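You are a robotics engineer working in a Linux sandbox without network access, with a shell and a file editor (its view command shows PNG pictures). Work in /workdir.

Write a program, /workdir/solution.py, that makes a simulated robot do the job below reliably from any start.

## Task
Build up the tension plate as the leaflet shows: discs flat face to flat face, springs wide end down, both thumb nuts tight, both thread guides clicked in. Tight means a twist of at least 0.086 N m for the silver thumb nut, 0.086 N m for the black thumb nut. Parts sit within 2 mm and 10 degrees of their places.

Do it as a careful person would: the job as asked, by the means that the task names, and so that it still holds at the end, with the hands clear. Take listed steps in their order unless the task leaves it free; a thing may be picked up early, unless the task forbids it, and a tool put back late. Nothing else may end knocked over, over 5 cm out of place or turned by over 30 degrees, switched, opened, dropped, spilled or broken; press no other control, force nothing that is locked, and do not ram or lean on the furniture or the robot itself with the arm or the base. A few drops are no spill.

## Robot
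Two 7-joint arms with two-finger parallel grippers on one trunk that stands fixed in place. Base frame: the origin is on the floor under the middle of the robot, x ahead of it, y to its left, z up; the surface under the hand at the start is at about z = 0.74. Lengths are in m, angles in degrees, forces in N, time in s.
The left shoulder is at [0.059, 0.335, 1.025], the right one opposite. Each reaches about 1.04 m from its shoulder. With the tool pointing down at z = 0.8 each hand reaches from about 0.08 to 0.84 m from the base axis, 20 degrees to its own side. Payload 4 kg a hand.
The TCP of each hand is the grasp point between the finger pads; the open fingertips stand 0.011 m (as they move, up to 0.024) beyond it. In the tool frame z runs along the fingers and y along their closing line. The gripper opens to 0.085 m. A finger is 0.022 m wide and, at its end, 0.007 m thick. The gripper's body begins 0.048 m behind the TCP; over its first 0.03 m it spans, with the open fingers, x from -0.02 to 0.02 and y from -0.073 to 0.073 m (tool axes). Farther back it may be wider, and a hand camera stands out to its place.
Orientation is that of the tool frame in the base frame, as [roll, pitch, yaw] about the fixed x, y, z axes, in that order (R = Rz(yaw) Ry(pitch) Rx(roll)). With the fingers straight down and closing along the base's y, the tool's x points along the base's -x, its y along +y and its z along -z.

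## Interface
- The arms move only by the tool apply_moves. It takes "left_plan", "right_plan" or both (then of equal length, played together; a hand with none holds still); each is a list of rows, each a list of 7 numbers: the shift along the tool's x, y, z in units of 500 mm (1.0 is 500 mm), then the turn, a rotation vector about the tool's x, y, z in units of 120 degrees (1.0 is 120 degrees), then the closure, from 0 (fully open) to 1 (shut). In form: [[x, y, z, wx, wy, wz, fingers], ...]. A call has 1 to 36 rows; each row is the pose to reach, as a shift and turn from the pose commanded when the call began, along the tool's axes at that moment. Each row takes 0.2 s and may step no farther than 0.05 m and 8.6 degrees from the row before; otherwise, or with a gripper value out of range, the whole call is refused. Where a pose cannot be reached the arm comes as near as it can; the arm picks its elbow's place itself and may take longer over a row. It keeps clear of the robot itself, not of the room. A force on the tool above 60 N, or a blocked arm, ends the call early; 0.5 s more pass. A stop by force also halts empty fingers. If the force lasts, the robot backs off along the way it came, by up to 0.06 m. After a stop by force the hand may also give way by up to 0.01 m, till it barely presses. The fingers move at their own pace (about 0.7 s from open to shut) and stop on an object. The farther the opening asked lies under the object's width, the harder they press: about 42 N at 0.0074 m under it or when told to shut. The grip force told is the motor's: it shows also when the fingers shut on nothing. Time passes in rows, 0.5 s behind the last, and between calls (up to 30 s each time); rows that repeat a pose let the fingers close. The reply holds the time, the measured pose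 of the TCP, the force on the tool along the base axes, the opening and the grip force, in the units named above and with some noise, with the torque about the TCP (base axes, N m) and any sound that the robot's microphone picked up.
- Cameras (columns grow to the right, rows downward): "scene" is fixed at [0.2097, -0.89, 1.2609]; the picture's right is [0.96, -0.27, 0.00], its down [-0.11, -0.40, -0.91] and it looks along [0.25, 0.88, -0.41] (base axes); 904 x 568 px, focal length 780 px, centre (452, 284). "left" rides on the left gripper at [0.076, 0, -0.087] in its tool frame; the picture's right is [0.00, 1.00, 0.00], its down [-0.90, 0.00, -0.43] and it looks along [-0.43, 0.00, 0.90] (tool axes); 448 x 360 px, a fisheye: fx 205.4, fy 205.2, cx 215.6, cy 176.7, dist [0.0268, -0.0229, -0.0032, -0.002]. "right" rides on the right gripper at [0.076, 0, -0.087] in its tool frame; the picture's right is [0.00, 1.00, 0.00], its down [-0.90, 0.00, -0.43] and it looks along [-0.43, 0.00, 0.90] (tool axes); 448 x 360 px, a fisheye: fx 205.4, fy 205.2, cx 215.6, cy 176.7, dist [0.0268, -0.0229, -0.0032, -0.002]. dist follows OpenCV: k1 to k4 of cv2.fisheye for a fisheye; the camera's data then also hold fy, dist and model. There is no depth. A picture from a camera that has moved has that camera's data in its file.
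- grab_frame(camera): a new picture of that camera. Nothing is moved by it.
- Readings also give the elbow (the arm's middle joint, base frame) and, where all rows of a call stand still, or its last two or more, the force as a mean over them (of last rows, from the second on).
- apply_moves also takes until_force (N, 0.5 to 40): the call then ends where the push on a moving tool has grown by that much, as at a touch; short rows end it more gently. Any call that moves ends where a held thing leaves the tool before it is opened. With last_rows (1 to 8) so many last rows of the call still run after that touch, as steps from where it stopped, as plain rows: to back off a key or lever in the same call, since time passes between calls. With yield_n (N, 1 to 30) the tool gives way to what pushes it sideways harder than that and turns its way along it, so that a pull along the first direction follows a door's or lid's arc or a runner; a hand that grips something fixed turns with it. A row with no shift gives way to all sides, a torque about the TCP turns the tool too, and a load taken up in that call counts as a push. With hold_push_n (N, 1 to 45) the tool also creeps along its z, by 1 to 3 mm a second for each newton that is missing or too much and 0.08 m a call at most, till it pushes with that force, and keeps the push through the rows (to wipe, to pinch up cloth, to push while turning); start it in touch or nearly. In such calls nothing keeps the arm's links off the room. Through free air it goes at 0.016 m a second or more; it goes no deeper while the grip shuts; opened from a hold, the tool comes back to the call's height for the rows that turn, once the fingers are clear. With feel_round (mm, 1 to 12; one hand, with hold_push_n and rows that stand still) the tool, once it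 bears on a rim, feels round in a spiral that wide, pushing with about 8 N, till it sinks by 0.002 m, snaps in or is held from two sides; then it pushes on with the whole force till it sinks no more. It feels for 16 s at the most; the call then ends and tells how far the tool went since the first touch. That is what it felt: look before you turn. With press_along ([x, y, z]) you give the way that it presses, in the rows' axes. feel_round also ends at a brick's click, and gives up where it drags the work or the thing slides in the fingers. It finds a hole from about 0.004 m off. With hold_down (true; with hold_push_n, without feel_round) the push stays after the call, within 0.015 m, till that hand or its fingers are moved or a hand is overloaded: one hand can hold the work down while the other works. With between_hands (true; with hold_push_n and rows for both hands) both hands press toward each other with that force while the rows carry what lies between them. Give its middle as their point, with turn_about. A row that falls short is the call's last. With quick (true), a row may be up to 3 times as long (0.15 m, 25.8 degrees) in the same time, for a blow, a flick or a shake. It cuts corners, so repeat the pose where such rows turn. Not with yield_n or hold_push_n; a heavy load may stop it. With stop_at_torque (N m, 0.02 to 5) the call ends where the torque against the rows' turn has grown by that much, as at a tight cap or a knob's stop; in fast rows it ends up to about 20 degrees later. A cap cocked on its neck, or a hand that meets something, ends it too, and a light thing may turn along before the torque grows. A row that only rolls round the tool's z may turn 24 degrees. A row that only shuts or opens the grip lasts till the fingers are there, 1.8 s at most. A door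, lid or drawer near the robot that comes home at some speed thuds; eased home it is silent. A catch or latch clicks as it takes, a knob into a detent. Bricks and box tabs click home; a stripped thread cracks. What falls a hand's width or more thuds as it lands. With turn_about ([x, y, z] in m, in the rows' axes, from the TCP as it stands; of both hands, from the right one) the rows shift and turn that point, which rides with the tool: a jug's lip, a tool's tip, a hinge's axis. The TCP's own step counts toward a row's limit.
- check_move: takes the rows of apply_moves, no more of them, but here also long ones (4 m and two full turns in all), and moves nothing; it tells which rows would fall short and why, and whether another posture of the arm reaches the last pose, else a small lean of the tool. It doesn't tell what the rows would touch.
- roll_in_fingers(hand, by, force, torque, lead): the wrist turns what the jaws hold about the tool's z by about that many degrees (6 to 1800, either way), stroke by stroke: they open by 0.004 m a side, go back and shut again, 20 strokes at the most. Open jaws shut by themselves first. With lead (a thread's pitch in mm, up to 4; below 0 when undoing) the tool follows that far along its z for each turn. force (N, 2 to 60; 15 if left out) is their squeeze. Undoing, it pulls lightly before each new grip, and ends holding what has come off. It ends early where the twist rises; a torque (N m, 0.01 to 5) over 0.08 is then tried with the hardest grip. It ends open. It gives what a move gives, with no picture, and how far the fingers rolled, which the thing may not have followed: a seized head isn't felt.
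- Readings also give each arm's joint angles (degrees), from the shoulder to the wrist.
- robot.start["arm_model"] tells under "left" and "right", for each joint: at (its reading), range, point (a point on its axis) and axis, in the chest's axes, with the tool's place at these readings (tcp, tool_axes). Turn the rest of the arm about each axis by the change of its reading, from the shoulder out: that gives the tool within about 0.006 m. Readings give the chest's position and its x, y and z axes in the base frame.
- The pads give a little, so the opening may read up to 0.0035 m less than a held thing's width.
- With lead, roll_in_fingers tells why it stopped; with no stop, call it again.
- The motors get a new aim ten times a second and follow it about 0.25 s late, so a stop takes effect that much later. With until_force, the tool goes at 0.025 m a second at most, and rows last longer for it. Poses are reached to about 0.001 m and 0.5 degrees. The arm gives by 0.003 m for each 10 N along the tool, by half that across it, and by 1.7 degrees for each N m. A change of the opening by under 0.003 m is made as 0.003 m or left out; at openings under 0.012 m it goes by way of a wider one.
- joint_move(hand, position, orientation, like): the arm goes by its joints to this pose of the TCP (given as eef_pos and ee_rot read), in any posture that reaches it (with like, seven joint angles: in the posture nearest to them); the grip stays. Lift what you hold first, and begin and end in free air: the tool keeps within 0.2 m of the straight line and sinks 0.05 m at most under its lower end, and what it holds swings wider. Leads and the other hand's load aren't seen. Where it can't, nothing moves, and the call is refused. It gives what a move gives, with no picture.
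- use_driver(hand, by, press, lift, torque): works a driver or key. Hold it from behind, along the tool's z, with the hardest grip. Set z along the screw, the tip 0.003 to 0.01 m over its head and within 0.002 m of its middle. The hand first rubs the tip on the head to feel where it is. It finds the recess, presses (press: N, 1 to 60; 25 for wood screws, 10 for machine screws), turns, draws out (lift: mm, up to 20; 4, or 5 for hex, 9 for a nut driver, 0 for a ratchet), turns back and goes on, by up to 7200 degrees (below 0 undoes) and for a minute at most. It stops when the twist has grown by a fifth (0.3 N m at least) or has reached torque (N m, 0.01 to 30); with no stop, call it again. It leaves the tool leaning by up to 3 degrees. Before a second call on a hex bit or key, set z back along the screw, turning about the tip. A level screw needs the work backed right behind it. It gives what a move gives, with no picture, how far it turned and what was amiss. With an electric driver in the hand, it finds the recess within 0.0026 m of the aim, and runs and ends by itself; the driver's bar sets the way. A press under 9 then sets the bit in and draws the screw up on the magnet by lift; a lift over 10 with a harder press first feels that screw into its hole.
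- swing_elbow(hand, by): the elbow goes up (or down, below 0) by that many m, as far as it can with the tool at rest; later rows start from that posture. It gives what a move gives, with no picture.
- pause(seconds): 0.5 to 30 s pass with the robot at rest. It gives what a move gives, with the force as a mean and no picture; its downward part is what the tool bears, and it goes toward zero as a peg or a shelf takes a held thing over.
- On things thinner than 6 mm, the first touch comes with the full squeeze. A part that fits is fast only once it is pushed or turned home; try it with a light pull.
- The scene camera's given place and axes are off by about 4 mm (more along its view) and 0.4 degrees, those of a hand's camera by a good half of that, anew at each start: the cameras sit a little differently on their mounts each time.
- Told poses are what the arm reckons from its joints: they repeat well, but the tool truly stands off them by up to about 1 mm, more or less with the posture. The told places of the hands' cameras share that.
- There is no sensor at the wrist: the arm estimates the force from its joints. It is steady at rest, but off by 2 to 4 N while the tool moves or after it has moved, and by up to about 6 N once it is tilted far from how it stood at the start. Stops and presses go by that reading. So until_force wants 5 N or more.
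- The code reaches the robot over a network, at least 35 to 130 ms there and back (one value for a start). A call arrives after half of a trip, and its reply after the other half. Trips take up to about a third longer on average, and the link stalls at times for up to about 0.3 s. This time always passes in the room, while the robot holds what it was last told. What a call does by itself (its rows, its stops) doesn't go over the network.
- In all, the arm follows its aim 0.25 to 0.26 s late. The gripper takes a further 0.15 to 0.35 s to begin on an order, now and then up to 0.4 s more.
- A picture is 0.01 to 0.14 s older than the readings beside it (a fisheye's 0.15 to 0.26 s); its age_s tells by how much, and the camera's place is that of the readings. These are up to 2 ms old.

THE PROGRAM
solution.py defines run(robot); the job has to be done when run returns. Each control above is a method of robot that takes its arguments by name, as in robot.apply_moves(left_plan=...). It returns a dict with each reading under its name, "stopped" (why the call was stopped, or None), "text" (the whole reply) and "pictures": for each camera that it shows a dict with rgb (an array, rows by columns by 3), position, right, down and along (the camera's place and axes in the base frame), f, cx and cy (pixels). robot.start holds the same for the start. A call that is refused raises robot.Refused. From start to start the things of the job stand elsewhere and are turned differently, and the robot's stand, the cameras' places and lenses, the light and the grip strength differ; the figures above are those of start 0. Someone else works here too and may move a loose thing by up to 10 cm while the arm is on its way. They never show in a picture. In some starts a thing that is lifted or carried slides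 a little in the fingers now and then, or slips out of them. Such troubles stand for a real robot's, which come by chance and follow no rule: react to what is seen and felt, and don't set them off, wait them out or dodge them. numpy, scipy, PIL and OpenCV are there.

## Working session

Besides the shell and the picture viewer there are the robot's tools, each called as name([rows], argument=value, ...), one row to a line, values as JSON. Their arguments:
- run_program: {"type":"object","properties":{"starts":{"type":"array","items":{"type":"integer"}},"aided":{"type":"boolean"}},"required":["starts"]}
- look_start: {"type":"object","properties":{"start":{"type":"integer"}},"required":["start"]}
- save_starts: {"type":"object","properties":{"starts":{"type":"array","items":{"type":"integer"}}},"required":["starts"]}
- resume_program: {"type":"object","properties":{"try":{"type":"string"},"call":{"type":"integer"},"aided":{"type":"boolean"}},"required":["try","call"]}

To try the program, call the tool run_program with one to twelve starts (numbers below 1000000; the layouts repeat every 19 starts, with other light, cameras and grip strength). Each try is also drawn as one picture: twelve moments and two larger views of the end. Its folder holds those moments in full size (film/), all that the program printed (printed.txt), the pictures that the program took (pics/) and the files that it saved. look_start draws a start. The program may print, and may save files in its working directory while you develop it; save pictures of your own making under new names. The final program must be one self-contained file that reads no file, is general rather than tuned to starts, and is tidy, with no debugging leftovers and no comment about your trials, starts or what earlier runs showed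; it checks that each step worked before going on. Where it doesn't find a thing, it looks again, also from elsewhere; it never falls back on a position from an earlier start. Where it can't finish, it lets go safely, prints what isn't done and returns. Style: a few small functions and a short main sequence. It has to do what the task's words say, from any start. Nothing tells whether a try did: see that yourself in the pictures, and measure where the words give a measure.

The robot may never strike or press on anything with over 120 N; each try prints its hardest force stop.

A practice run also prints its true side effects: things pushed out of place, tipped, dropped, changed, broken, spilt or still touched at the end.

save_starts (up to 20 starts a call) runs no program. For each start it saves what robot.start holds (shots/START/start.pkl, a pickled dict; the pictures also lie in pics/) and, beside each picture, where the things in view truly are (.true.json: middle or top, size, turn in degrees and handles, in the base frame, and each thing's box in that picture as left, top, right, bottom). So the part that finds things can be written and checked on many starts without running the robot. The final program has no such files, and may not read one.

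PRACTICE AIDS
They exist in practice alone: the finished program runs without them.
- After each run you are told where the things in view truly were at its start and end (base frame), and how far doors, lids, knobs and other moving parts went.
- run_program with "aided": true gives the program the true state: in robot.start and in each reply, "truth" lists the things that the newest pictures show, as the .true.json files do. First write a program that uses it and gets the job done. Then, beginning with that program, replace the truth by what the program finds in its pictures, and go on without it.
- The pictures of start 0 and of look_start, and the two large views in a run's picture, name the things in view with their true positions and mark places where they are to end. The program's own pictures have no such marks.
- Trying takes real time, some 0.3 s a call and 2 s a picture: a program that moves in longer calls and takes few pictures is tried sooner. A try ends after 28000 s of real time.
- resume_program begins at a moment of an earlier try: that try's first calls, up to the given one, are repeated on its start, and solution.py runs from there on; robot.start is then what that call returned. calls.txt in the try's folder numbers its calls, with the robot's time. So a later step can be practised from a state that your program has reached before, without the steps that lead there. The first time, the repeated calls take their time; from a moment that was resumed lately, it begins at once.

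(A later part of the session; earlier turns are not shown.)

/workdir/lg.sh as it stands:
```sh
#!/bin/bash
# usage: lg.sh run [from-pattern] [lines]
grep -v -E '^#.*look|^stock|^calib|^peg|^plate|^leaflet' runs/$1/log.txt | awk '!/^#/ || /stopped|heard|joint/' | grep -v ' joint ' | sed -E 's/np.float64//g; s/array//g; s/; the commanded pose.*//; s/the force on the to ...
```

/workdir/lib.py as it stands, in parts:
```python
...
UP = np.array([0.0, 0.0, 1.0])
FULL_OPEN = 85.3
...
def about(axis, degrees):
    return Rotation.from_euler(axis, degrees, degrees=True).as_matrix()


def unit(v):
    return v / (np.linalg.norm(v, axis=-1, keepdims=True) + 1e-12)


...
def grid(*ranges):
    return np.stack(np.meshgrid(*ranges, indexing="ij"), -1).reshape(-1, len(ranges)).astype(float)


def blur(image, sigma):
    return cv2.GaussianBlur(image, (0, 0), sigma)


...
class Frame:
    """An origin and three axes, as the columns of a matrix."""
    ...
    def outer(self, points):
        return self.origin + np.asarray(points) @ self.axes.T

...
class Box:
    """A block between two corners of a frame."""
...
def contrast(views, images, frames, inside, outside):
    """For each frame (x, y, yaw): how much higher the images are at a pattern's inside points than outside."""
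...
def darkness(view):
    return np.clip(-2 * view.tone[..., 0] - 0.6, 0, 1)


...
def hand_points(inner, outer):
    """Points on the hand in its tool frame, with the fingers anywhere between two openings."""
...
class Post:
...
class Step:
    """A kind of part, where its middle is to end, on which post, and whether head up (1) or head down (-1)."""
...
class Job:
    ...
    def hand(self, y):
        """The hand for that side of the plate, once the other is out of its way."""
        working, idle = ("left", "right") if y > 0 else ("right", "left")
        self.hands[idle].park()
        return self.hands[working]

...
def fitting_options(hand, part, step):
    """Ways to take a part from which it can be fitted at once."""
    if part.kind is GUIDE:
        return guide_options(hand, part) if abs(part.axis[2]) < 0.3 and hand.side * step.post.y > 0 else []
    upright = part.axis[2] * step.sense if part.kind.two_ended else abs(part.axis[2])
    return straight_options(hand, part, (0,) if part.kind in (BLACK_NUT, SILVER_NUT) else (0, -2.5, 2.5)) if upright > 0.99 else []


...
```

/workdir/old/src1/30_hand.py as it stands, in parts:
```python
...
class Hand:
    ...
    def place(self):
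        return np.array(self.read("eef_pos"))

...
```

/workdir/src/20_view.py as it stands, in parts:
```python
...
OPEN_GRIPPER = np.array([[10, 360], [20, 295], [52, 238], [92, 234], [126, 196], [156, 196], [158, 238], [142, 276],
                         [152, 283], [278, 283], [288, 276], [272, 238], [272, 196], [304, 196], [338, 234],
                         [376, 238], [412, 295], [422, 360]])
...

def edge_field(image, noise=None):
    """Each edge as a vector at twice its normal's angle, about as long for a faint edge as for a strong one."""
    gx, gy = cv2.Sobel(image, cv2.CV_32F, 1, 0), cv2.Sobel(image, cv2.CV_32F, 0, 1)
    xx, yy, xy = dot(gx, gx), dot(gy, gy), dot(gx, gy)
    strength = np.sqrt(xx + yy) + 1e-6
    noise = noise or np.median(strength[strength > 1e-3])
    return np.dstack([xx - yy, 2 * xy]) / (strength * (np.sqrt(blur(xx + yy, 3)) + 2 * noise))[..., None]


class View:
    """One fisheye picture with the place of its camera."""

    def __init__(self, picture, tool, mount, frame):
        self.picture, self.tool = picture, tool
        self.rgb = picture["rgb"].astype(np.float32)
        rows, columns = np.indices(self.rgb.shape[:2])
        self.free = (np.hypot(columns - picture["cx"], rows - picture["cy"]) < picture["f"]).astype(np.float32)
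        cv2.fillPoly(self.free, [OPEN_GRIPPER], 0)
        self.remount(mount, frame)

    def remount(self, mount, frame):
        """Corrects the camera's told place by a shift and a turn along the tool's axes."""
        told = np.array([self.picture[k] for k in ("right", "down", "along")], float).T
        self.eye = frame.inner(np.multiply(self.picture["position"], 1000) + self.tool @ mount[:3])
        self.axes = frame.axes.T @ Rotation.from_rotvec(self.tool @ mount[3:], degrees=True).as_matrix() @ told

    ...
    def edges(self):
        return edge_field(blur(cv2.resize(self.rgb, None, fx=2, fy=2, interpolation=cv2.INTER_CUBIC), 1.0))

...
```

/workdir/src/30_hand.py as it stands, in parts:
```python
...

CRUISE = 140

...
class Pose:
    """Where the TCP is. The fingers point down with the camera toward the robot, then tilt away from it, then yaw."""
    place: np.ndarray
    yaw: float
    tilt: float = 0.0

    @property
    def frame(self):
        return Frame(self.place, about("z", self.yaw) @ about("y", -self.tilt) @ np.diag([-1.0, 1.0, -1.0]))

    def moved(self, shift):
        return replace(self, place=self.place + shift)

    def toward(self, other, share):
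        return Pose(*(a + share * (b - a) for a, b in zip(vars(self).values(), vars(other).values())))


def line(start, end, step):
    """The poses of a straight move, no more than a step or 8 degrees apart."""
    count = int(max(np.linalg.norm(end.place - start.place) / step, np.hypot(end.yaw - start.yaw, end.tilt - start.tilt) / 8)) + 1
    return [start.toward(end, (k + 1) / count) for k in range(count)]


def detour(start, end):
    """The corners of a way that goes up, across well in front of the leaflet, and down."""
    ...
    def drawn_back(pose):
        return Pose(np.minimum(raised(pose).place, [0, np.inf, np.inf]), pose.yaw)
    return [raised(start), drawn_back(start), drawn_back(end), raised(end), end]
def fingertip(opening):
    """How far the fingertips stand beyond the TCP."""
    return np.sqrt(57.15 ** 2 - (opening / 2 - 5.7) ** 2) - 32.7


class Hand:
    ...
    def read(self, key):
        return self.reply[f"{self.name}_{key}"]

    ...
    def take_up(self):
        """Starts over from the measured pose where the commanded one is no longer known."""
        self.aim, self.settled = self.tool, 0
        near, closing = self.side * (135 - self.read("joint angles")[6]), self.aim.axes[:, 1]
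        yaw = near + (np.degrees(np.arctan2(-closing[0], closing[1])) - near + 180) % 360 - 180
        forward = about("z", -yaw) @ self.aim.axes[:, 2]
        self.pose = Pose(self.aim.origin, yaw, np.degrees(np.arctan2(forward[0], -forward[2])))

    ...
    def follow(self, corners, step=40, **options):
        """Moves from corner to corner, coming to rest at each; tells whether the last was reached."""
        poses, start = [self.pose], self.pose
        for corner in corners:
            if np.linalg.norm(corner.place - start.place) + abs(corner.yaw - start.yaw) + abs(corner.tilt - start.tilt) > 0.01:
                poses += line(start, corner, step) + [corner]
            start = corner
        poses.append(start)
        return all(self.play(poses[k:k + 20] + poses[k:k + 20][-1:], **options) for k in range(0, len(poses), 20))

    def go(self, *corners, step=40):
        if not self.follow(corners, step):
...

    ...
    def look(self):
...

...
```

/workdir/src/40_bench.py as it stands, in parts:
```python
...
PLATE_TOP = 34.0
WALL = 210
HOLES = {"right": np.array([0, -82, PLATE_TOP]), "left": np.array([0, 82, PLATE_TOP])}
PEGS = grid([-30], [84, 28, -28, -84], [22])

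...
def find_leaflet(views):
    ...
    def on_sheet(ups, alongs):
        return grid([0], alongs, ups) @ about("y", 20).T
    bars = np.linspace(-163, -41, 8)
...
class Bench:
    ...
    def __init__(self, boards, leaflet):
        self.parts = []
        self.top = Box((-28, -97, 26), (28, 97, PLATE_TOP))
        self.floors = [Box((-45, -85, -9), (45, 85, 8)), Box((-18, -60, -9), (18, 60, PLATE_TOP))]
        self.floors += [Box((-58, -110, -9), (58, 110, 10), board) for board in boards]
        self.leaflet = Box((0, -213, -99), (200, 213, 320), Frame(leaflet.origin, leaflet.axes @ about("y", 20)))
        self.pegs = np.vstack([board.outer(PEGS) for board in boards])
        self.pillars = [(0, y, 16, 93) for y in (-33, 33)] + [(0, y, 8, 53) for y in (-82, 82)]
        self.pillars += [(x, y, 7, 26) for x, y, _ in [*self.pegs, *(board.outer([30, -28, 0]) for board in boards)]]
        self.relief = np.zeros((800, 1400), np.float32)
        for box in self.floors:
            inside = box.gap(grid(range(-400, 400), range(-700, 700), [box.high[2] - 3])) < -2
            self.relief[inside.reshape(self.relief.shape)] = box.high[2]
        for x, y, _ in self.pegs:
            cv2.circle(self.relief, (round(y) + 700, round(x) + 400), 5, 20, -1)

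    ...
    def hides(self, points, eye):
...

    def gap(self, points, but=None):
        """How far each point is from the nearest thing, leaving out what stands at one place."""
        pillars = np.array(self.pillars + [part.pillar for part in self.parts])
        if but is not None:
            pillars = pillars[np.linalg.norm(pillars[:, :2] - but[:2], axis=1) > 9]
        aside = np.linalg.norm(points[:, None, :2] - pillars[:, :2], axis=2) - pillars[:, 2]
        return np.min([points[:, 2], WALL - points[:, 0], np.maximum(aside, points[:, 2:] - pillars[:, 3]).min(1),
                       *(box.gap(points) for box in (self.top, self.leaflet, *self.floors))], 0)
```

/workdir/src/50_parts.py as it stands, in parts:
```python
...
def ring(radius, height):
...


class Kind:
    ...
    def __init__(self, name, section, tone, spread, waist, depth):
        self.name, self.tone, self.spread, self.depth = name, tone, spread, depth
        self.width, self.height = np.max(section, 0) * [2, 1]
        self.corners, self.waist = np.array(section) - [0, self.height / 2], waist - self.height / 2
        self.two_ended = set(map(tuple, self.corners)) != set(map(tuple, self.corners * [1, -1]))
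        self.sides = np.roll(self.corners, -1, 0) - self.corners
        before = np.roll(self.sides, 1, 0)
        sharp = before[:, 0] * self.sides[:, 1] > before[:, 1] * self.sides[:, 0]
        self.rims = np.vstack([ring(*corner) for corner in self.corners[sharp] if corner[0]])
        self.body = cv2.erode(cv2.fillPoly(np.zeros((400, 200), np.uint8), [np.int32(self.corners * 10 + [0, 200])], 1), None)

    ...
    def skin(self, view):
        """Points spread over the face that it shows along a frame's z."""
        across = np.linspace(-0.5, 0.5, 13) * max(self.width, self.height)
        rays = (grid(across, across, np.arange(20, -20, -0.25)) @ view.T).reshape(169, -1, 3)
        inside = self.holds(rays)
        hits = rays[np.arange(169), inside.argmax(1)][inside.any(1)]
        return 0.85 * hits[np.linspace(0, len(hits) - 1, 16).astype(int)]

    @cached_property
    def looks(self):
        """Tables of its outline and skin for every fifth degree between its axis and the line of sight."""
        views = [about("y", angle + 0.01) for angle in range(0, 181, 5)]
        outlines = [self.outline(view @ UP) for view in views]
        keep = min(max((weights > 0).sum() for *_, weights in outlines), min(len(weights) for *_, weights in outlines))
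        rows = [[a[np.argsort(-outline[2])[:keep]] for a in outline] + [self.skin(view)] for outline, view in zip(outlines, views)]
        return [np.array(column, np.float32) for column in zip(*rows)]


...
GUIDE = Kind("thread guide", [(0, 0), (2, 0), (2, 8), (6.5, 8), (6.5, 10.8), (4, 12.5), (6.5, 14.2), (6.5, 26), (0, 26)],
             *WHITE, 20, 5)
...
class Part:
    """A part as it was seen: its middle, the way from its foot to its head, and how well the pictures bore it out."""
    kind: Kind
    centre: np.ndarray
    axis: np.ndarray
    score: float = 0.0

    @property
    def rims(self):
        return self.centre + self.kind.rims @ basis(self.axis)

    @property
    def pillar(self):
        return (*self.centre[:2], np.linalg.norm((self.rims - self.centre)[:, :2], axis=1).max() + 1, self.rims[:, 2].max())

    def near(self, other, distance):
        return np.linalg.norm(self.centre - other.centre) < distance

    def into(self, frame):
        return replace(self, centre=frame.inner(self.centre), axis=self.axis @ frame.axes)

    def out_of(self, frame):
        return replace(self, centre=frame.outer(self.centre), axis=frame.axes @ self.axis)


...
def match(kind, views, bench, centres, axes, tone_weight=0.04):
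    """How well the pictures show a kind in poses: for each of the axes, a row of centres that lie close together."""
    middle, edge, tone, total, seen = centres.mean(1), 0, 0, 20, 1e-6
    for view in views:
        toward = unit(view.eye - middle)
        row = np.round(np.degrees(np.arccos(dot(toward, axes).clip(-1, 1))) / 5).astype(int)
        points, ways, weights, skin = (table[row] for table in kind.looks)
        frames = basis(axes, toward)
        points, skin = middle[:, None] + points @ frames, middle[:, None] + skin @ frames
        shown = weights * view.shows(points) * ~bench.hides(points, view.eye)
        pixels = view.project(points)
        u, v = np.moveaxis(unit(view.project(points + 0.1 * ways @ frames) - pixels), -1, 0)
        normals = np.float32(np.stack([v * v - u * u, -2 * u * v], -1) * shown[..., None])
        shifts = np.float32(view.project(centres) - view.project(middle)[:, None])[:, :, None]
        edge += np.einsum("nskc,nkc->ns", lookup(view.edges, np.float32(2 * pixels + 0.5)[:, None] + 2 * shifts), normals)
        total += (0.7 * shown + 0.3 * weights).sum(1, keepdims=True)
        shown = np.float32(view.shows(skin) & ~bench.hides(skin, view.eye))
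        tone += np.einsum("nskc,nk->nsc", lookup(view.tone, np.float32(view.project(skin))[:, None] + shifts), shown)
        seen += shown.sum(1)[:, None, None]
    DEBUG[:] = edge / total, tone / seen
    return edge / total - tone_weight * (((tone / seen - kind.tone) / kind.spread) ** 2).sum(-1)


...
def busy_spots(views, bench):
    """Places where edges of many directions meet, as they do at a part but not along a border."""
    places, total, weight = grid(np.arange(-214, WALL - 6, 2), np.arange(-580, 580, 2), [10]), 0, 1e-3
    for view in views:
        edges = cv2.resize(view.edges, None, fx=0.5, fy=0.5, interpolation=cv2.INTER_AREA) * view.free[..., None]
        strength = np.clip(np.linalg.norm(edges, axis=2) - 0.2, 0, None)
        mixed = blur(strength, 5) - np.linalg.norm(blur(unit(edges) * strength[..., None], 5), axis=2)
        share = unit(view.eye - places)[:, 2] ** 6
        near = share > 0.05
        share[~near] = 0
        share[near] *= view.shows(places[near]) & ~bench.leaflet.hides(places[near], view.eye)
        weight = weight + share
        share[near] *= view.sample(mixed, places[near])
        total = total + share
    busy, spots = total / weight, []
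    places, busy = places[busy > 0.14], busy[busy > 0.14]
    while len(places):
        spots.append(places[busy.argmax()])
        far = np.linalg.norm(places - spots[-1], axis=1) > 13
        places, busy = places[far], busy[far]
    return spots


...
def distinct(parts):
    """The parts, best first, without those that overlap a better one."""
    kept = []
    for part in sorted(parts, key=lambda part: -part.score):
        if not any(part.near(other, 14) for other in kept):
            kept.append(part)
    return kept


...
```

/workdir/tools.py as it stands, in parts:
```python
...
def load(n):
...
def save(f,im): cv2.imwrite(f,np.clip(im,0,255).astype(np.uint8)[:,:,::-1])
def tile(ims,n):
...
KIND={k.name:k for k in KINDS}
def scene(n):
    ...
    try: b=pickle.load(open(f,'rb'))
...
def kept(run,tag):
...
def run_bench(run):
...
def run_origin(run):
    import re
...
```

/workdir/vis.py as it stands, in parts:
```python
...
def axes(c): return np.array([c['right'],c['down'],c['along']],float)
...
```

run_program(starts=[1], aided=true)

```text
start 1: the program ran to its end; ended at 32 s after 16 calls; force stops 0; side effects: none; picture: runs/015_start1/film.png
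truly, at the start (base frame, m): white felt washer middle [0.405, 0.416, 0.762], turned 101.0 degrees; small tension disc middle [0.416, 0.361, 0.759], turned 101.0 degrees; small tension disc middle [0.426, 0.306, 0.762], turned 101.0 degrees; small spring seat middle [0.436, 0.251, 0.762], turned 101.0 degrees; small beehive spring middle [0.33, 0.265, 0.747], turned -5.0 degrees; blue spacer barrel middle [0.384, 0.065, 0.745], turned 41.0 degrees; red felt washer middle [0.42, -0.11, 0.762], turned 92.0 degrees; large tension disc middle [0.422, -0.166, 0.759], turned 92.0 degrees; large tension disc middle [0.424, -0.222, 0.762], turned 92.0 degrees; large spring seat middle [0.426, -0.278, 0.762], turned 92.0 degrees; large beehive spring middle [0.599, -0.317, 0.749], turned -44.0 degrees; silver thumb nut middle [0.323, 0.054, 0.748], turned 60.0 degrees; thread guide middle [0.361, 0.132, 0.747], turned 104.0 degrees; black thumb nut middle [0.355, -0.211, 0.748], turned 108.0 degrees; thread guide middle [0.319, -0.069, 0.747], turned 7.0 degrees; leaflet middle [0.62, 0.048, 0.887], turned -86.0 degrees
truly, at the end (base frame, m): white felt washer middle [0.405, 0.416, 0.762], turned 101.0 degrees; small tension disc middle [0.416, 0.361, 0.759], turned 101.0 degrees; small tension disc middle [0.426, 0.306, 0.762], turned 101.0 degrees; small spring seat middle [0.436, 0.251, 0.762], turned 101.0 degrees; small beehive spring middle [0.33, 0.265, 0.747], turned -5.0 degrees; blue spacer barrel middle [0.384, 0.065, 0.745], turned 41.0 degrees; red felt washer middle [0.42, -0.11, 0.762], turned 92.0 degrees; large tension disc middle [0.422, -0.166, 0.759], turned 92.0 degrees; large tension disc middle [0.424, -0.222, 0.762], turned 92.0 degrees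; large spring seat middle [0.426, -0.278, 0.762], turned 92.0 degrees; large beehive spring middle [0.599, -0.317, 0.749], turned -44.0 degrees; silver thumb nut middle [0.323, 0.054, 0.748], turned 60.0 degrees; thread guide middle [0.361, 0.132, 0.747], turned 104.0 degrees; black thumb nut middle [0.355, -0.211, 0.748], turned 108.0 degrees; thread guide middle [0.319, -0.069, 0.747], turned 7.0 degrees; orange heel lift middle [0.341, -0.76, 0.744], turned -84.0 degrees
```

```bash
cd /workdir && python3 - <<'E'
from tools import *
ims=[]
for p,pos,rot in pickle.load(open('runs/015_start1/hand.pkl','rb')):
    im=np.ascontiguousarray((255*(p['rgb']/255.)**.6).astype(np.uint8)); T=Frame(np.array(pos)*1000,about('xyz',rot))
    q=(T.outer(hand_points(85,85))-np.array(p['position'])*1000)@np.array([p[k] for k in('right','down','along')]).T
    for u in q[:,:2]/q[:,2:]*p['f']+[p['cx'],p['cy']]: cv2.circle(im,(int(u[0]),int(u[1])),1,(255,0,0),-1)
    ims.append(im[:480,150:830])
save('v/l.png',tile(ims,2))
E
```

```text
(no output)
```

View /workdir/v/l.png

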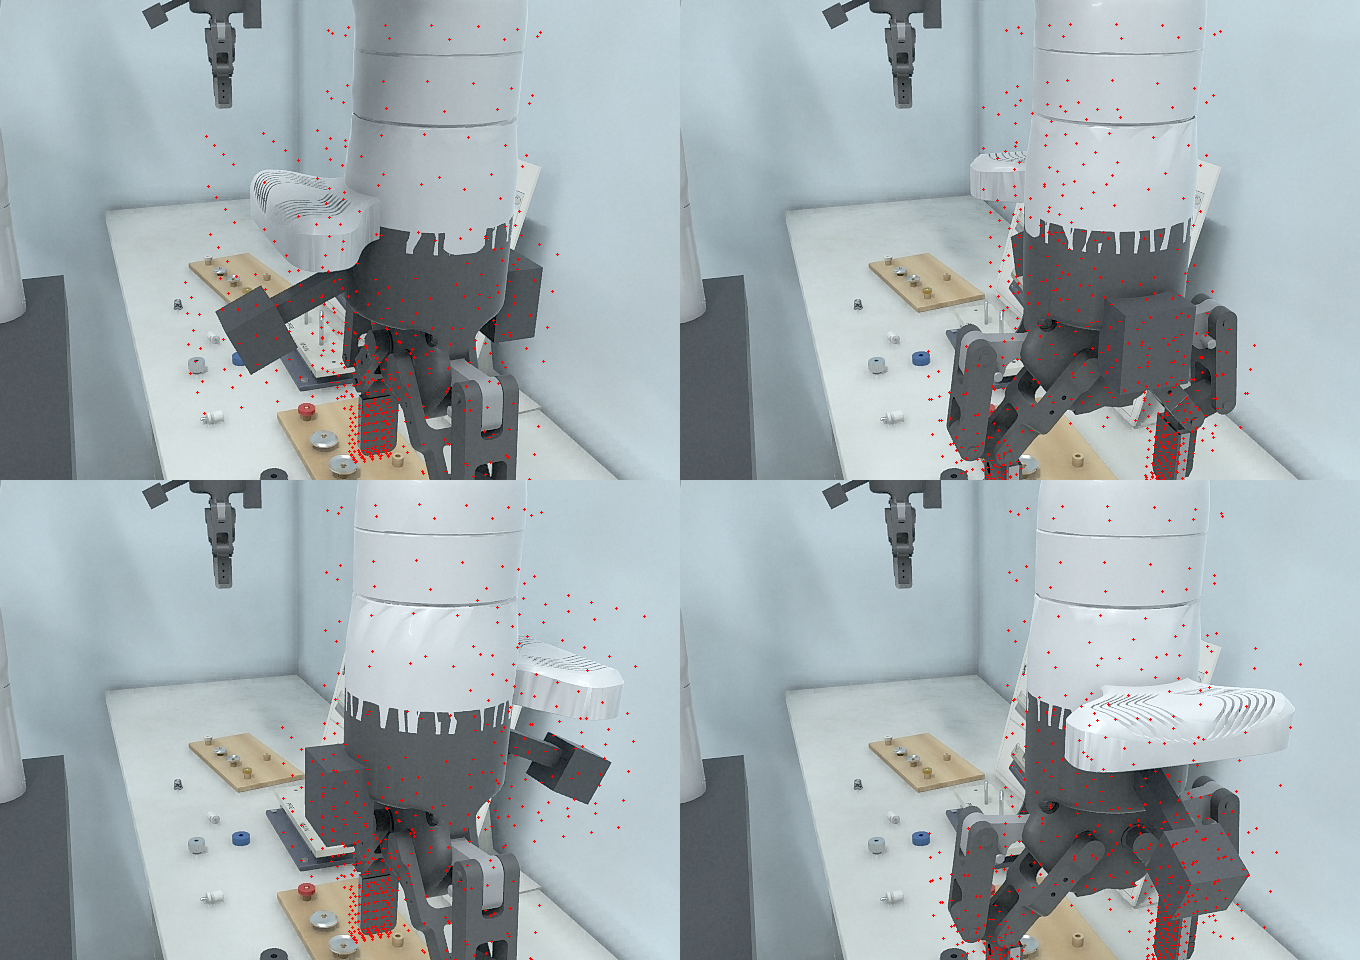

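```bash
cd /workdir && python3 - <<'E'
from tools import *
D=pickle.load(open('runs/015_start1/hand.pkl','rb')); ims=[]
def edges(lo,hi):
    P=grid(*[np.linspace(a,b,25) for a,b in zip(lo,hi)]); return P[(np.isclose(P,lo)|np.isclose(P,hi)).sum(1)>=2]
M=np.vstack([edges((38,-46,-158),(68,46,-132)),edges((66,-14,-113),(102,14,-78)),edges((-56,-19,-126),(-38,19,-78))])
for p,pos,rot in D:
    im=np.ascontiguousarray((255*(p['rgb']/255.)**.6).astype(np.uint8)); T=Frame(np.array(pos)*1000,about('xyz',rot))
    q=(T.outer(M)-np.array(p['position'])*1000)@np.array([p[k] for k in('right','down','along')]).T
    for u in q[:,:2]/q[:,2:]*p['f']+[p['cx'],p['cy']]: cv2.circle(im,(int(u[0]),int(u[1])),0,(255,0,0),-1)
    ims.append(im[110:450,330:830])
save('v/l.png',tile(ims,2))
E
```

```text
(no output)
```

View /workdir/v/l.png

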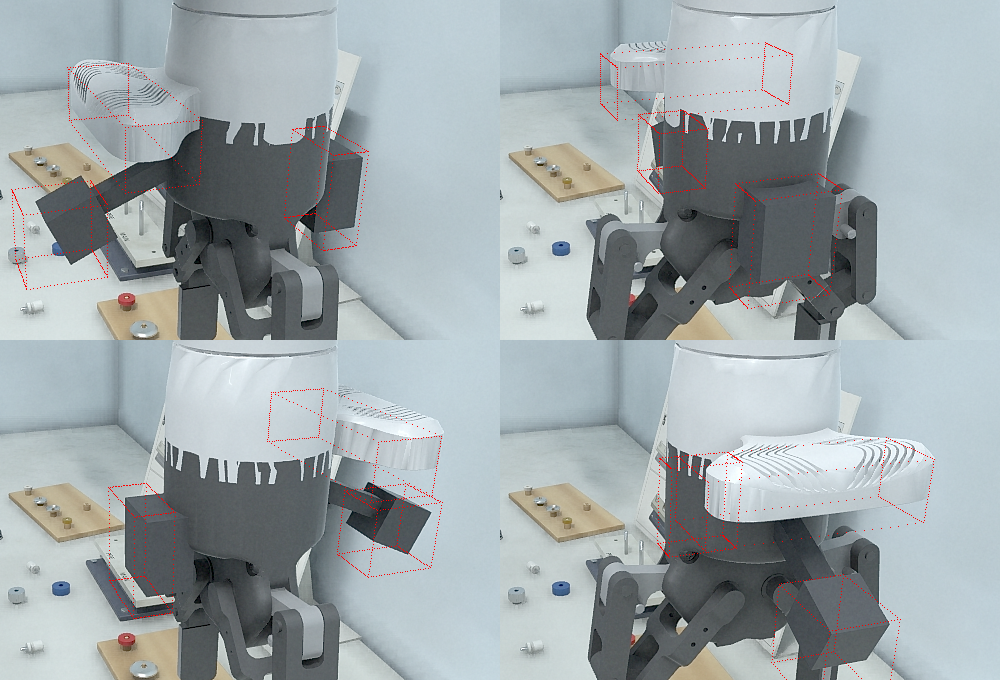

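```bash
cd /workdir && python3 - <<'E'
from tools import *
import json
p=json.load(open('start0/pics/000_scene.json')); print({k:v for k,v in p.items()})
E0=np.array(p['position'])*1000; A=np.array([p[k] for k in('right','down','along')])
def ray(u,v): return np.array([(u-p['cx'])/p['f'],(v-p['cy'])/p['f'],1])@A
r=ray(659,436); b=E0+r*(740-E0[2])/r[2]; print('bottom right',b)
def res(x):
    yaw,lean,L,W=x[2:]; R=about('z',yaw)@about('y',lean); o=np.r_[x[:2],740]
    P=o+np.array([[0,0,0],[0,0,L],[0,W,L]])@R.T; q=(P-E0)@A.T
    return np.r_[(q[:,:2]/q[:,2:]*p['f']+[p['cx'],p['cy']]-[[659,436],[758,182],[579,104]]).ravel(),W-420]
s=optimize.least_squares(res,[*b[:2],0,20,300,420]); print(s.x,s.fun)
# hand views: sheet edges
for n in (1,18,6):
    d=scene(n); B=d['bench']; F=B.leaflet.frame; base=Frame(F.origin,F.axes@about('y',-20)); V=[v for v in d['views']+d['cal']]
    ups=np.r_[[18,24,74,81]]; best=[]
    def on(lean,ups,al): return grid([0],al,ups)@about('y',lean).T
    im=[darkness(v) for v in d['cal']]
    for lean in (10,12,14,16,18,20):
        bars=np.linspace(-163,-41,8); paper=np.vstack([on(lean,[10,34,64,89],bars),on(lean,[18,21,24,74,78,81]*2,[-174,-30])])
        fr=np.r_[F.origin[:2],np.degrees(np.arctan2(base.axes[1,0],base.axes[0,0]))]+grid(np.arange(-4,12,.5),[-2,0,2],[-1,0,1])
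        c=contrast(d['cal'],im,fr,on(lean,[18,24,74,81],bars),paper); best.append((lean,round(c.max(),3),fr[c.argmax()][0].round(1)))
    print(n,best,[t['c'] for t in d['truth'] if t['name']=='leaflet'][:1],[t for t in d['truth'] if t['name']=='leaflet'][:1])
E
```

```text
{'position': [0.2097, -0.89, 1.2609], 'right': [0.962, -0.2729, 0.0], 'down': [-0.1123, -0.3959, -0.9114], 'along': [0.2487, 0.8768, -0.4115], 'f': 780.3, 'cx': 452.0, 'cy': 284.0, 'age_s': 0.034}
bottom right [ 635.97 -246.85  740.  ]
[ 636.15 -246.51    0.87   14.77  300.53  419.83] [-0.04 -0.2   0.1   0.8  -0.1  -1.11 -0.17]
1 [(10, np.float64(0.389), np.float64(81.9)), (12, np.float64(0.403), np.float64(80.4)), (14, np.float64(0.404), np.float64(78.9)), (16, np.float64(0.395), np.float64(78.4)), (18, np.float64(0.375), np.float64(77.4)), (20, np.float64(0.345), np.float64(76.9))] [array([140.,  -2., 147.])] [{'name': 'leaflet', 'centre': [0.62, 0.048, 0.887], 'size': [0.42, 0.121, 0.295], 'yaw': -86.0, 'tilt': 0, 'foot_top_z': [0.74, 1.035], 'c': array([140.,  -2., 147.])}]
18 [(10, np.float64(0.43), np.float64(94.9)), (12, np.float64(0.446), np.float64(93.4)), (14, np.float64(0.449), np.float64(92.4)), (16, np.float64(0.439), np.float64(93.4)), (18, np.float64(0.417), np.float64(92.4)), (20, np.float64(0.386), np.float64(89.9))] [array([154.,   0., 147.])] [{'name': 'leaflet', 'centre': [0.584, -0.05, 0.887], 'size': [0.42, 0.121, 0.295], 'yaw': -90.0, 'tilt': 0, 'foot_top_z': [0.74, 1.035], 'c': array([154.,   0., 147.])}]
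6 [(10, np.float64(0.566), np.float64(73.4)), (12, np.float64(0.585), np.float64(71.9)), (14, np.float64(0.587), np.float64(70.4)), (16, np.float64(0.579), np.float64(67.9)), (18, np.float64(0.551), np.float64(68.4)), (20, np.float64(0.503), np.float64(68.4))] [array([131.,  36., 147.])] [{'name': 'leaflet', 'centre': [0.711, 0.036, 0.887], 'size': [0.42, 0.121, 0.295], 'yaw': -92.0, 'tilt': 0, 'foot_top_z': [0.74, 1.035], 'c': array([131.,  36., 147.])}]
```

```bash
cd /workdir
python3 - <<'E'
def sub(f,a,b,n=1):
    s=open(f).read(); assert a in s,(f,a); open(f,'w').write(s.replace(a,b) if n==0 else s.replace(a,b,n))
f='src/20_view.py'
sub(f,"def edge_field(image, noise=None):","def edge_field(image):")
sub(f,"noise = noise or np.median","noise = np.median")
sub(f,'''class View:''','''@cache
def free_pixels(shape, cx, cy, radius):
    """One where a hand camera sees past its open gripper, zero elsewhere."""
    rows, columns = np.indices(shape)
    return cv2.fillPoly(np.float32(np.hypot(columns - cx, rows - cy) < radius), [OPEN_GRIPPER], 0)


class View:''')
sub(f,'''        self.picture, self.tool = picture, tool
        self.rgb = picture["rgb"].astype(np.float32)
        rows, columns = np.indices(self.rgb.shape[:2])
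        self.free = (np.hypot(columns - picture["cx"], rows - picture["cy"]) < picture["f"]).astype(np.float32)
        cv2.fillPoly(self.free, [OPEN_GRIPPER], 0)
        self.remount(mount, frame)
''','''        self.picture, self.tool = picture, tool
        self.free = free_pixels(picture["rgb"].shape[:2], picture["cx"], picture["cy"], picture["f"])
        self.remount(mount, frame)

    @property
    def rgb(self):
        return np.float32(self.picture["rgb"])
''')
sub(f,'''        return edge_field(blur(cv2.resize(self.rgb, None, fx=2, fy=2, interpolation=cv2.INTER_CUBIC), 1.0))''',
'''        """The edge field at twice the picture's size, in thousandths."""
        return np.int16(1000 * edge_field(blur(cv2.resize(self.rgb, None, fx=2, fy=2, interpolation=cv2.INTER_CUBIC), 1.0)))''')
f='src/50_parts.py'
sub(f,"2 * shifts), normals)","2 * shifts), normals) / 1000")
sub(f,"interpolation=cv2.INTER_AREA) * view.free[..., None]","interpolation=cv2.INTER_AREA) * view.free[..., None] / 1000")
sub(f,'''    def near(self, other, distance):
        return np.linalg.norm(self.centre - other.centre) < distance
''','''    def overlaps(self, other):
        return np.linalg.norm((self.centre - other.centre)[:2]) < 0.42 * (self.kind.size + other.kind.size)
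''')
sub(f,"        self.corners, self.waist =","        self.size = max(self.width, self.height)\n        self.corners, self.waist =")
sub(f,"* max(self.width, self.height)\n        rays","* self.size\n        rays")
sub(f,"if not any(part.near(other, 14) for other in kept):","if not any(map(part.overlaps, kept)):")
f='src/30_hand.py'
sub(f,'''    """Where the TCP is. The fingers point down with the camera toward the robot, then tilt away from it, then yaw."""
    place: np.ndarray
    yaw: float
    tilt: float = 0.0

    @property
    def frame(self):
        return Frame(self.place, about("z", self.yaw) @ about("y", -self.tilt) @ np.diag([-1.0, 1.0, -1.0]))
''','''    """Where the TCP is. The fingers point down, the camera toward the robot; they lean left, tilt away, then yaw."""
    place: np.ndarray
    yaw: float
    tilt: float = 0.0
    lean: float = 0.0

    @property
    def frame(self):
        return Frame(self.place, about("ZYX", [self.yaw, -self.tilt, self.lean]) * [-1, 1, -1])

    def apart(self, other):
        """The distance and the angle between two poses."""
        return np.linalg.norm(other.place - self.place), np.linalg.norm([other.yaw - self.yaw, other.tilt - self.tilt, other.lean - self.lean])
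''')
sub(f,'''    count = int(max(np.linalg.norm(end.place - start.place) / step, np.hypot(end.yaw - start.yaw, end.tilt - start.tilt) / 8)) + 1''',
'''    count = int(max(np.divide(start.apart(end), [step, 7.5]))) + 1''')
sub(f,"[0, np.inf, np.inf]","[-20, np.inf, np.inf]")
sub(f,'''        near, closing = self.side * (135 - self.read("joint angles")[6]), self.aim.axes[:, 1]
        yaw = near + (np.degrees(np.arctan2(-closing[0], closing[1])) - near + 180) % 360 - 180
        forward = about("z", -yaw) @ self.aim.axes[:, 2]
        self.pose = Pose(self.aim.origin, yaw, np.degrees(np.arctan2(forward[0], -forward[2])))''',
'''        near = self.side * (135 - self.read("joint angles")[6])
        yaw, pitch, lean = Rotation.from_matrix(self.aim.axes * [-1, 1, -1]).as_euler("ZYX", degrees=True)
        self.pose = Pose(self.aim.origin, near + (yaw - near + 180) % 360 - 180, -pitch, lean)''')
sub(f,'''            if np.linalg.norm(corner.place - start.place) + abs(corner.yaw - start.yaw) + abs(corner.tilt - start.tilt) > 0.01:''','''            if sum(start.apart(corner)) > 0.01:''')
sub(f,'''        poses.append(start)
        return all(self.play(poses[k:k + 20] + poses[k:k + 20][-1:], **options) for k in range(0, len(poses), 20))''',
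'''        calls = [poses[k:k + 22] for k in range(0, len(poses), 22)]
        return all(self.play(rows + rows[-1:] * 2, **options) for rows in calls)''')
f='src/40_bench.py'
sub(f,"WALL = 210\n","WALL = 210\nLEAFLET_LEAN = about(\"y\", 14)\n")
sub(f,'@ about("y", 20).T','@ LEAFLET_LEAN.T')
sub(f,'''        self.leaflet = Box((0, -213, -99), (200, 213, 320), Frame(leaflet.origin, leaflet.axes @ about("y", 20)))''','''        self.leaflet = Box((-1, -213, -99), (200, 213, 310), Frame(leaflet.origin, leaflet.axes @ LEAFLET_LEAN))''')
sub(f,'''        self.relief = np.zeros((800, 1400), np.float32)
        for box in self.floors:
            inside = box.gap(grid(range(-400, 400), range(-700, 700), [box.high[2] - 3])) < -2
            self.relief[inside.reshape(self.relief.shape)] = box.high[2]
''','''        self.relief = np.zeros((800, 1400), np.float32)
        for box in self.floors:
            corners = box.frame.outer((np.array(box.high) - 2.5) * [[1, 1, 0], [1, -1, 0], [-1, -1, 0], [-1, 1, 0]])
            cv2.fillPoly(self.relief, [np.int32(corners[:, 1::-1] + [700.5, 400.5])], box.high[2])
''')
sub(f,'''    def gap(self, points, but=None):
        """How far each point is from the nearest thing, leaving out what stands at one place."""
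        pillars = np.array(self.pillars + [part.pillar for part in self.parts])
        if but is not None:
            pillars = pillars[np.linalg.norm(pillars[:, :2] - but[:2], axis=1) > 9]
''','''    def gap(self, points, but=None):
        """How far each point is from the nearest thing, leaving out what stands at one place."""
        pillars = np.array(self.pillars + [part.pillar for part in self.parts])
        if but is not None:
            pillars = pillars[np.linalg.norm(pillars[:, :2] - but[:2], axis=1) > 7]
''')
sub('src/50_parts.py','''    @property
    def pillar(self):
''','''    @cached_property
    def pillar(self):
        """An upright cylinder round it: x, y, radius and top."""
''')
E
cat > src/60_grips.py <<'E'
# ---------------------------------------------------------------- room for the hand, close looks and grips

LAYING_TILTS = -62, 30


def shell(low, high, spacing):
    """Points all over the outside of a block."""
    points = grid(*[np.linspace(a, b, int(np.ceil((b - a) / spacing)) + 1) for a, b in zip(low, high)])
    return points[(np.isclose(points, low) | np.isclose(points, high)).any(1)]


@cache
def hand_points(inner, outer):
    """Points on the hand in its tool frame, with the fingers anywhere between two openings."""
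    tip, a, b = fingertip(inner), inner / 2, outer / 2
    finger = np.vstack([shell((-10, a, tip - 1), (10, b + 7, tip), 5), shell((-11, a, tip - 30), (11, b + 8.5, tip - 2), 6),
                        shell((-14, b, tip - 45), (14, b + 22, tip - 30), 12),
                        shell((-20, b, tip - 65), (20, min(b + 40, 75), tip - 45), 20),
                        shell((-20, 0, -85), (20, min(b + 56, 76), tip - 65), 20)])
    barrel = [ring(10, 0)[::2] * (4.3 if z > -250 else 6) + UP * z for z in range(-82, -380, -25)]
    return np.vstack([finger, finger * [1, -1, 1], *barrel, shell((-56, -21, -128), (-38, 21, -82), 20),
                      shell((40, -16, -120), (100, 16, -81), 16), shell((38, -48, -163), (71, 48, -135), 20)])


def room(bench, pose, inner, outer, but=None):
    """The least gap between the hand in a pose and the things around it."""
    return bench.gap(pose.frame.outer(hand_points(round(inner), round(outer))), but).min()


def travel(hand, bench, pose, opening):
    """Takes the empty hand to a pose with an opening, straight where there is room; tells whether it got there."""
    openings = sorted([hand.opening, opening])
    straight = all(room(bench, p, *openings) > 6 for p in [hand.pose] + line(hand.pose, pose, 12))
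    corners = [pose] if straight else detour(hand.pose, pose)
    if not straight and opening != hand.opening:
        hand.go(corners[0])
    hand.opening = opening
    return hand.follow(corners)


def lookouts(hand, bench, place):
    """Poses with room from which the camera has a place in its picture, each with the way to the camera and its worth."""
    spots = place + np.vstack([ring(8, 0), ring(3, 4)])
    for yaw, (ahead, aside), back in product((90, 45, 135, 180, 0, 225), ((76, 0), (30, 65), (30, -65), (0, 0), (110, 0)), (0, 50)):
        poses = (Pose(place * [1, 1, 0] + about("z", yaw * hand.side) @ [ahead, aside, height] - [back, 0, 0], yaw * hand.side)
                 for height in (50, 75, 110, 150))
        pose = next((pose for pose in poses if room(bench, pose, FULL_OPEN, FULL_OPEN) > 12), None)
        if pose:
            eye = pose.frame.outer(CAMERA)
            x, y, z = unit((place - eye) @ pose.frame.axes)
            if -0.6 < x < 0.35 and abs(y) < 0.6:
                worth = np.mean(~bench.hides(spots, eye)) ** 2 / np.linalg.norm(eye - place) * (1 - abs(yaw - 90) / 500)
                yield pose, unit(eye - place), worth


def look_closely(hand, bench, place):
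    """Four views of a place: near, unhidden and from different sides."""
    options, chosen = list(lookouts(hand, bench, place)), []
    for _ in range(4 if options else 0):
        chosen.append(max(options, key=lambda o: o[2] * min([np.linalg.norm(o[1] - other[1]) + 0.1 for other in chosen] + [0.55])))
    views = []
    for pose, *_ in sorted(chosen, key=lambda option: abs(option[0].yaw - 45 * hand.side)):
        travel(hand, bench, pose, FULL_OPEN)
        views.append(hand.look())
    return views


@dataclass
class Grip:
    """How to take a part: the pose, the width it has there, the opening to come with, and the way out and in."""
    pose: Pose
    width: float
    opening: float
    way: np.ndarray


def way_out(bench, part, pose, width, opening):
    """A direction along which the hand has room to come in and to leave with the part, or None."""
    least = min(bench.gap(part.rims, part.centre).min(), 1) - 0.3
    slants = [(0, 0), (0.4, 0), (-0.4, 0), (0, 0.4), (0, -0.4), (0.9, 0), (-0.9, 0)]
    for way in [-pose.frame.axes[:, 2]] + [unit(np.array([*slant, 1])) for slant in slants]:
        shifts = [way * 4, way * 8, way * 13, way * 25, way * 25 + UP * 25, way * 25 + UP * 70]
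        if all(bench.gap(part.rims + shift, part.centre).min() > least and
               room(bench, pose.moved(shift), width, opening, part.centre) > 1 for shift in shifts):
            return way


def grips(hand, bench, part, options):
    """The grips with room for the hand, best first, from options (cost, angles, offset and depth in the pads)."""
    kind, reached = part.kind, {}
    for _, angles, offset, depth, play in sorted((cost + 1.5 * (7 - play), *rest, play)
                                                 for cost, *rest in options for play in (7, 4, 2.5)):
        axes = Pose(None, *angles).frame.axes
        width, waist = (kind.height, 0) if abs(axes[:, 1] @ part.axis) > 0.7 else (kind.width, kind.waist)
        middle = part.centre + waist * part.axis
        pose = Pose(middle - axes @ [offset, 0, fingertip(width) - depth], *angles)
        opening = 2 * (np.abs((part.rims - middle) @ axes[:, 1]).max() + play)
        if reached.get(angles, True) and room(bench, pose, width, opening + play, part.centre) > 0.7:
            way = way_out(bench, part, pose, width, opening + play)
            if way is not None:
                reached[angles] = hand.reaches(detour(hand.pose, pose.moved(25 * way)) + [pose])
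                if reached[angles]:
                    yield Grip(pose, width, opening, way)


def straight_options(hand, part, offsets):
    """Ways to take a standing part from straight above."""
    depths = np.arange(part.kind.depth, 0.9, -0.7)
    return [(abs(yaw - 90) / 20 + 2 * abs(offset) + 3 * (depths[0] - depth), (yaw * hand.side, 0), offset, depth)
            for yaw, offset, depth in product(range(15, 271, 15), offsets, depths)]


def heading(axis):
    return np.degrees(np.arctan2(axis[1], axis[0]))


def guide_options(hand, part):
    """Ways to take a lying guide so that a quarter turn of the hand, camera up, stands it on its pin."""
    yaw = hand.side * (((heading(part.axis) + 180) * hand.side + 20) % 360 - 20)
    return [(abs(tilt - 25), (yaw, tilt), offset, depth) for tilt, offset, depth in ((25, 2, 2.2), (33, 4, 2.2), (42, 6, 2.5))]


def standing_tilt(kind, axis, sense):
    """The tilt at which a hand would hold a part the right way up, given its axis in the tool's frame."""
    x, _, z = axis * (sense if kind.two_ended else -np.sign(axis[2]) or 1)
    return -np.degrees(np.arctan2(x, -z))


def any_options(hand, part, sense):
    """Ways to take a part that lies badly; better those that leave the least to do once it is set down."""
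    options = []
    for angles in product(hand.side * np.arange(0, 281, 10), range(-50, 41, 10), (0, -12, 12, -24, 24)):
        (yaw, tilt, lean), axis = angles, part.axis @ Pose(None, *angles).frame.axes
        askew = np.degrees(np.arcsin(min(abs(axis[1]), 1)))
        if 22 < askew < 72:
            continue
        cost = min(askew, 90 - askew) + 12 * (askew > 45) + 0.25 * abs(tilt) + 0.6 * abs(lean) + abs(yaw - 110 * hand.side) / 30
        if part.kind is not GUIDE:
            wanted = standing_tilt(part.kind, axis, sense) if askew < 45 else 100
            cost += 0.8 * abs(wanted - np.clip(wanted, *LAYING_TILTS)) + 0.1 * abs(wanted)
        options += [(cost + 1.5 * abs(offset) + 12 * (1 - share), angles, offset, share * part.kind.depth)
                    for offset, share in product((0, -4, 4, -7, 7), (1, 0.7, 0.35))]
    return options


E
sed -i 's/^CRUISE = 140/CRUISE = 140\nCAMERA = 76, 0, -87/' src/30_hand.py
sed -i "s/about('y',-20)/(about('y',-20) if run<'016' else LEAFLET_LEAN.T)/" tools.py
rm cache/bench*.pkl; ./build.sh; cat > t13.py <<'E'
from tools import *
class Fake:
    def __init__(s,side): s.side=side; s.pose=Pose(np.array([-100,0,150.]),90*side)
    def reaches(s,c): return -12<c[-1].yaw*s.side<290
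for n in map(int,sys.argv[1:]):
    d=scene(n); B=d['bench']; P=[Part(KIND[k],c,a,s) for k,c,a,s,*_ in pickle.load(open(f'cache/parts{n}.pkl','rb'))]; B.parts=P
    for p in P:
        h=Fake(1 if p.centre[1]>0 else -1); t=time.time(); sense=-1 if p.axis[2]<-.9 else 1
        L=len(list(lookouts(h,B,p.centre)))
        g=next(grips(h,B,p,fitting_options(h,p,Step(p.kind,0,Post('',h.side,0,0),sense))),None); tag='direct'
        if not g: g=next(grips(h,B,p,any_options(h,p,sense)),None); tag='ANY'
        if tag=='ANY' or L<10 or g.opening<g.width+13:
            print(n,p.kind.name,p.centre,p.axis,'looks',L,tag,g and (g.pose.place,int(g.pose.yaw),int(g.pose.tilt),g.pose.lean,round(g.width),round(g.opening),g.way),f'{time.time()-t:.1f}s',flush=True)
E
(python3 t13.py 0 1 2 3 4 5 6 7 8 9 > o1 2>&1 &  python3 t13.py 10 11 12 13 14 15 16 17 18 > o2 2>&1; wait); sleep 15; cat o1 o2 | sed 's/array//g; s/  */ /g'
```

```text
0 thread guide [ 37.22 -43.61 14.5 ] [-0.31 -0.95 0. ] looks 44 ANY (([ 44.11, -44.83, 33.48]), -10, 0, 0, 26, 33, ([0.37, 0. , 0.93])) 9.3s
2 thread guide [-128.83 -20.46 6.49] [-0.92 -0.4 0. ] looks 51 ANY (([-135.24, -23.26, 25.94]), -160, 0, 0, 13, 28, ([ 0., -0., 1.])) 0.2s
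3 thread guide [-34. 74.2 14.5] [-0. -1. 0.] looks 52 ANY (([-41. , 74.2 , 33.48]), 180, 0, 0, 26, 40, ([-0.37, 0. , 0.93])) 1.5s
5 thread guide [-99.08 105.53 6.5 ] [-0.39 0.92 0. ] looks 51 ANY (([-101.82, 111.97, 25.94]), 110, 0, 0, 13, 28, ([0., 0., 1.])) 0.2s
5 black thumb nut [ -20.2 -238.1 13.49] [ 0.68 -0.24 0.7 ] looks 50 ANY (([ -11.24, -241.34, 29.17]), -200, 30, 0, 27, 41, ([0., 0., 1.])) 0.2s
6 thread guide [-88.37 67. 6.5 ] [ 0.84 -0.55 0. ] looks 51 ANY (([-82.52, 63.15, 25.94]), 150, 0, 0, 13, 28, ([0., 0., 1.])) 0.2s
7 thread guide [-81.57 6.22 6.5 ] [-0.74 0.67 0. ] looks 51 ANY (([-86.78, 10.89, 25.94]), 140, 0, 0, 13, 28, ([0., 0., 1.])) 0.2s
7 thread guide [ 47.07 -260.97 6.5 ] [0.31 0.95 0. ] looks 44 ANY (([ 49.27, -254.33, 25.94]), -110, 0, 0, 13, 28, ([ 0., -0., 1.])) 0.2s
8 silver thumb nut [41.78 -4.17 16.5 ] [0. 0. 1.] looks 43 ANY (([41.78, -4.17, 35.25]), 0, 0, 0, 21, 35, ([0., 0., 1.])) 0.9s
9 silver thumb nut [ 60.17 -50.83 8.5 ] [0. 0. 1.] looks 34 ANY (([ 60.17, -50.83, 27.25]), 0, 0, 0, 21, 35, ([0., 0., 1.])) 0.9s
9 thread guide [-37.61 -36.53 14.5 ] [ 0.14 -0.99 0. ] looks 51 ANY (([-40.91, -36.53, 33.19]), -180, -10, 0, 26, 42, ([-0.37, 0. , 0.93])) 1.4s
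9 thread guide [-137.22 -31.27 6.5 ] [0.95 0.32 0. ] looks 51 ANY (([-130.59, -29. , 25.94]), -160, 0, 0, 13, 27, ([ 0., -0., 1.])) 0.1s
10 thread guide [-39.53 141.07 16.5 ] [1. 0.06 0. ] looks 50 ANY (([-32.54, 141.48, 35.94]), 180, 0, 0, 13, 28, ([0., 0., 1.])) 0.2s
10 black thumb nut [ 13.27 -168.42 11.31] [ 0.31 -0.02 0.95] looks 39 ANY (([ 10.8 , -168.45, 29.38]), 0, 10, 0, 27, 41, ([0.37, 0. , 0.93])) 0.3s
11 thread guide [81.83 -0.83 6.15] [-0.78 -0.62 0. ] looks 32 ANY None 22.7s
11 thread guide [ 149.78 -250. 6.5 ] [-0.93 0.37 0. ] looks 15 ANY (([ 146.36, -255.92, 25.54]), -120, -40, 0, 26, 42, ([-0.32, -0.56, 0.77])) 11.4s
13 thread guide [100.57 427.58 6.5 ] [-0.89 0.45 0. ] looks 41 ANY (([ 94.32, 430.75, 25.94]), 150, 0, 0, 13, 28, ([0., 0., 1.])) 0.2s
13 thread guide [-187.98 95.69 6.5 ] [-0.48 0.88 0. ] looks 51 ANY (([-191.32, 101.84, 25.94]), 120, 0, 0, 13, 28, ([0., 0., 1.])) 0.2s
14 silver thumb nut [ 13. 117.69 8.5 ] [0. 0. 1.] looks 40 direct (([ 13. , 117.69, 30.75]), 90, 0, 0.0, 21, 26, ([0., 0., 1.])) 0.5s
14 thread guide [-129.61 -4.69 6.5 ] [0.99 0.14 0. ] looks 51 ANY (([-122.68, -3.71, 25.94]), -170, 0, 0, 13, 28, ([ 0., -0., 1.])) 0.1s
15 silver thumb nut [43. 60.22 16.5 ] [0. 0. 1.] looks 32 ANY (([43. , 60.22, 35.25]), 0, 0, 0, 21, 35, ([0., 0., 1.])) 0.9s
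15 large beehive spring [ 35.78 -61.1 17. ] [0. 0. 1.] looks 34 ANY (([ 39.78, -61.1 , 33.34]), 0, 0, 0, 18, 32, ([0.37, 0. , 0.93])) 1.5s
16 thread guide [ -43.69 -130.31 6.5 ] [0.62 0.79 0. ] looks 51 ANY (([ -39.38, -124.8 , 25.94]), -130, 0, 0, 13, 28, ([ 0., -0., 1.])) 0.2s
17 silver thumb nut [-57.61 71.61 12.19] [-0.96 -0. -0.27] looks 51 ANY (([-71.49, 71.61, 26.6 ]), 0, 40, 0, 21, 35, ([-0.64, -0. , 0.77])) 0.2s
17 thread guide [ 13.6 -138.7 6.5] [0.45 0.89 0. ] looks 46 ANY (([ 16.77, -132.46, 25.94]), -120, 0, 0, 13, 28, ([ 0., -0., 1.])) 0.2s
18 thread guide [168.5 266.61 6.49] [-0.66 -0.75 0. ] looks 10 ANY (([163.26, 271.01, 25.53]), 140, -40, 0, 26, 40, ([-0.49, 0.41, 0.77])) 6.5s
18 black thumb nut [53.48 39.78 14.42] [0.84 0.08 0.53] looks 38 ANY (([54.75, 39.9 , 34.22]), 10, 0, 0, 27, 42, ([0., 0., 1.])) 3.5s
18 thread guide [-82.4 -30.71 6.5 ] [ 0.89 -0.45 0. ] looks 51 ANY (([-76.14, -33.85, 25.94]), -30, 0, 0, 13, 28, ([ 0., -0., 1.])) 0.2s
```

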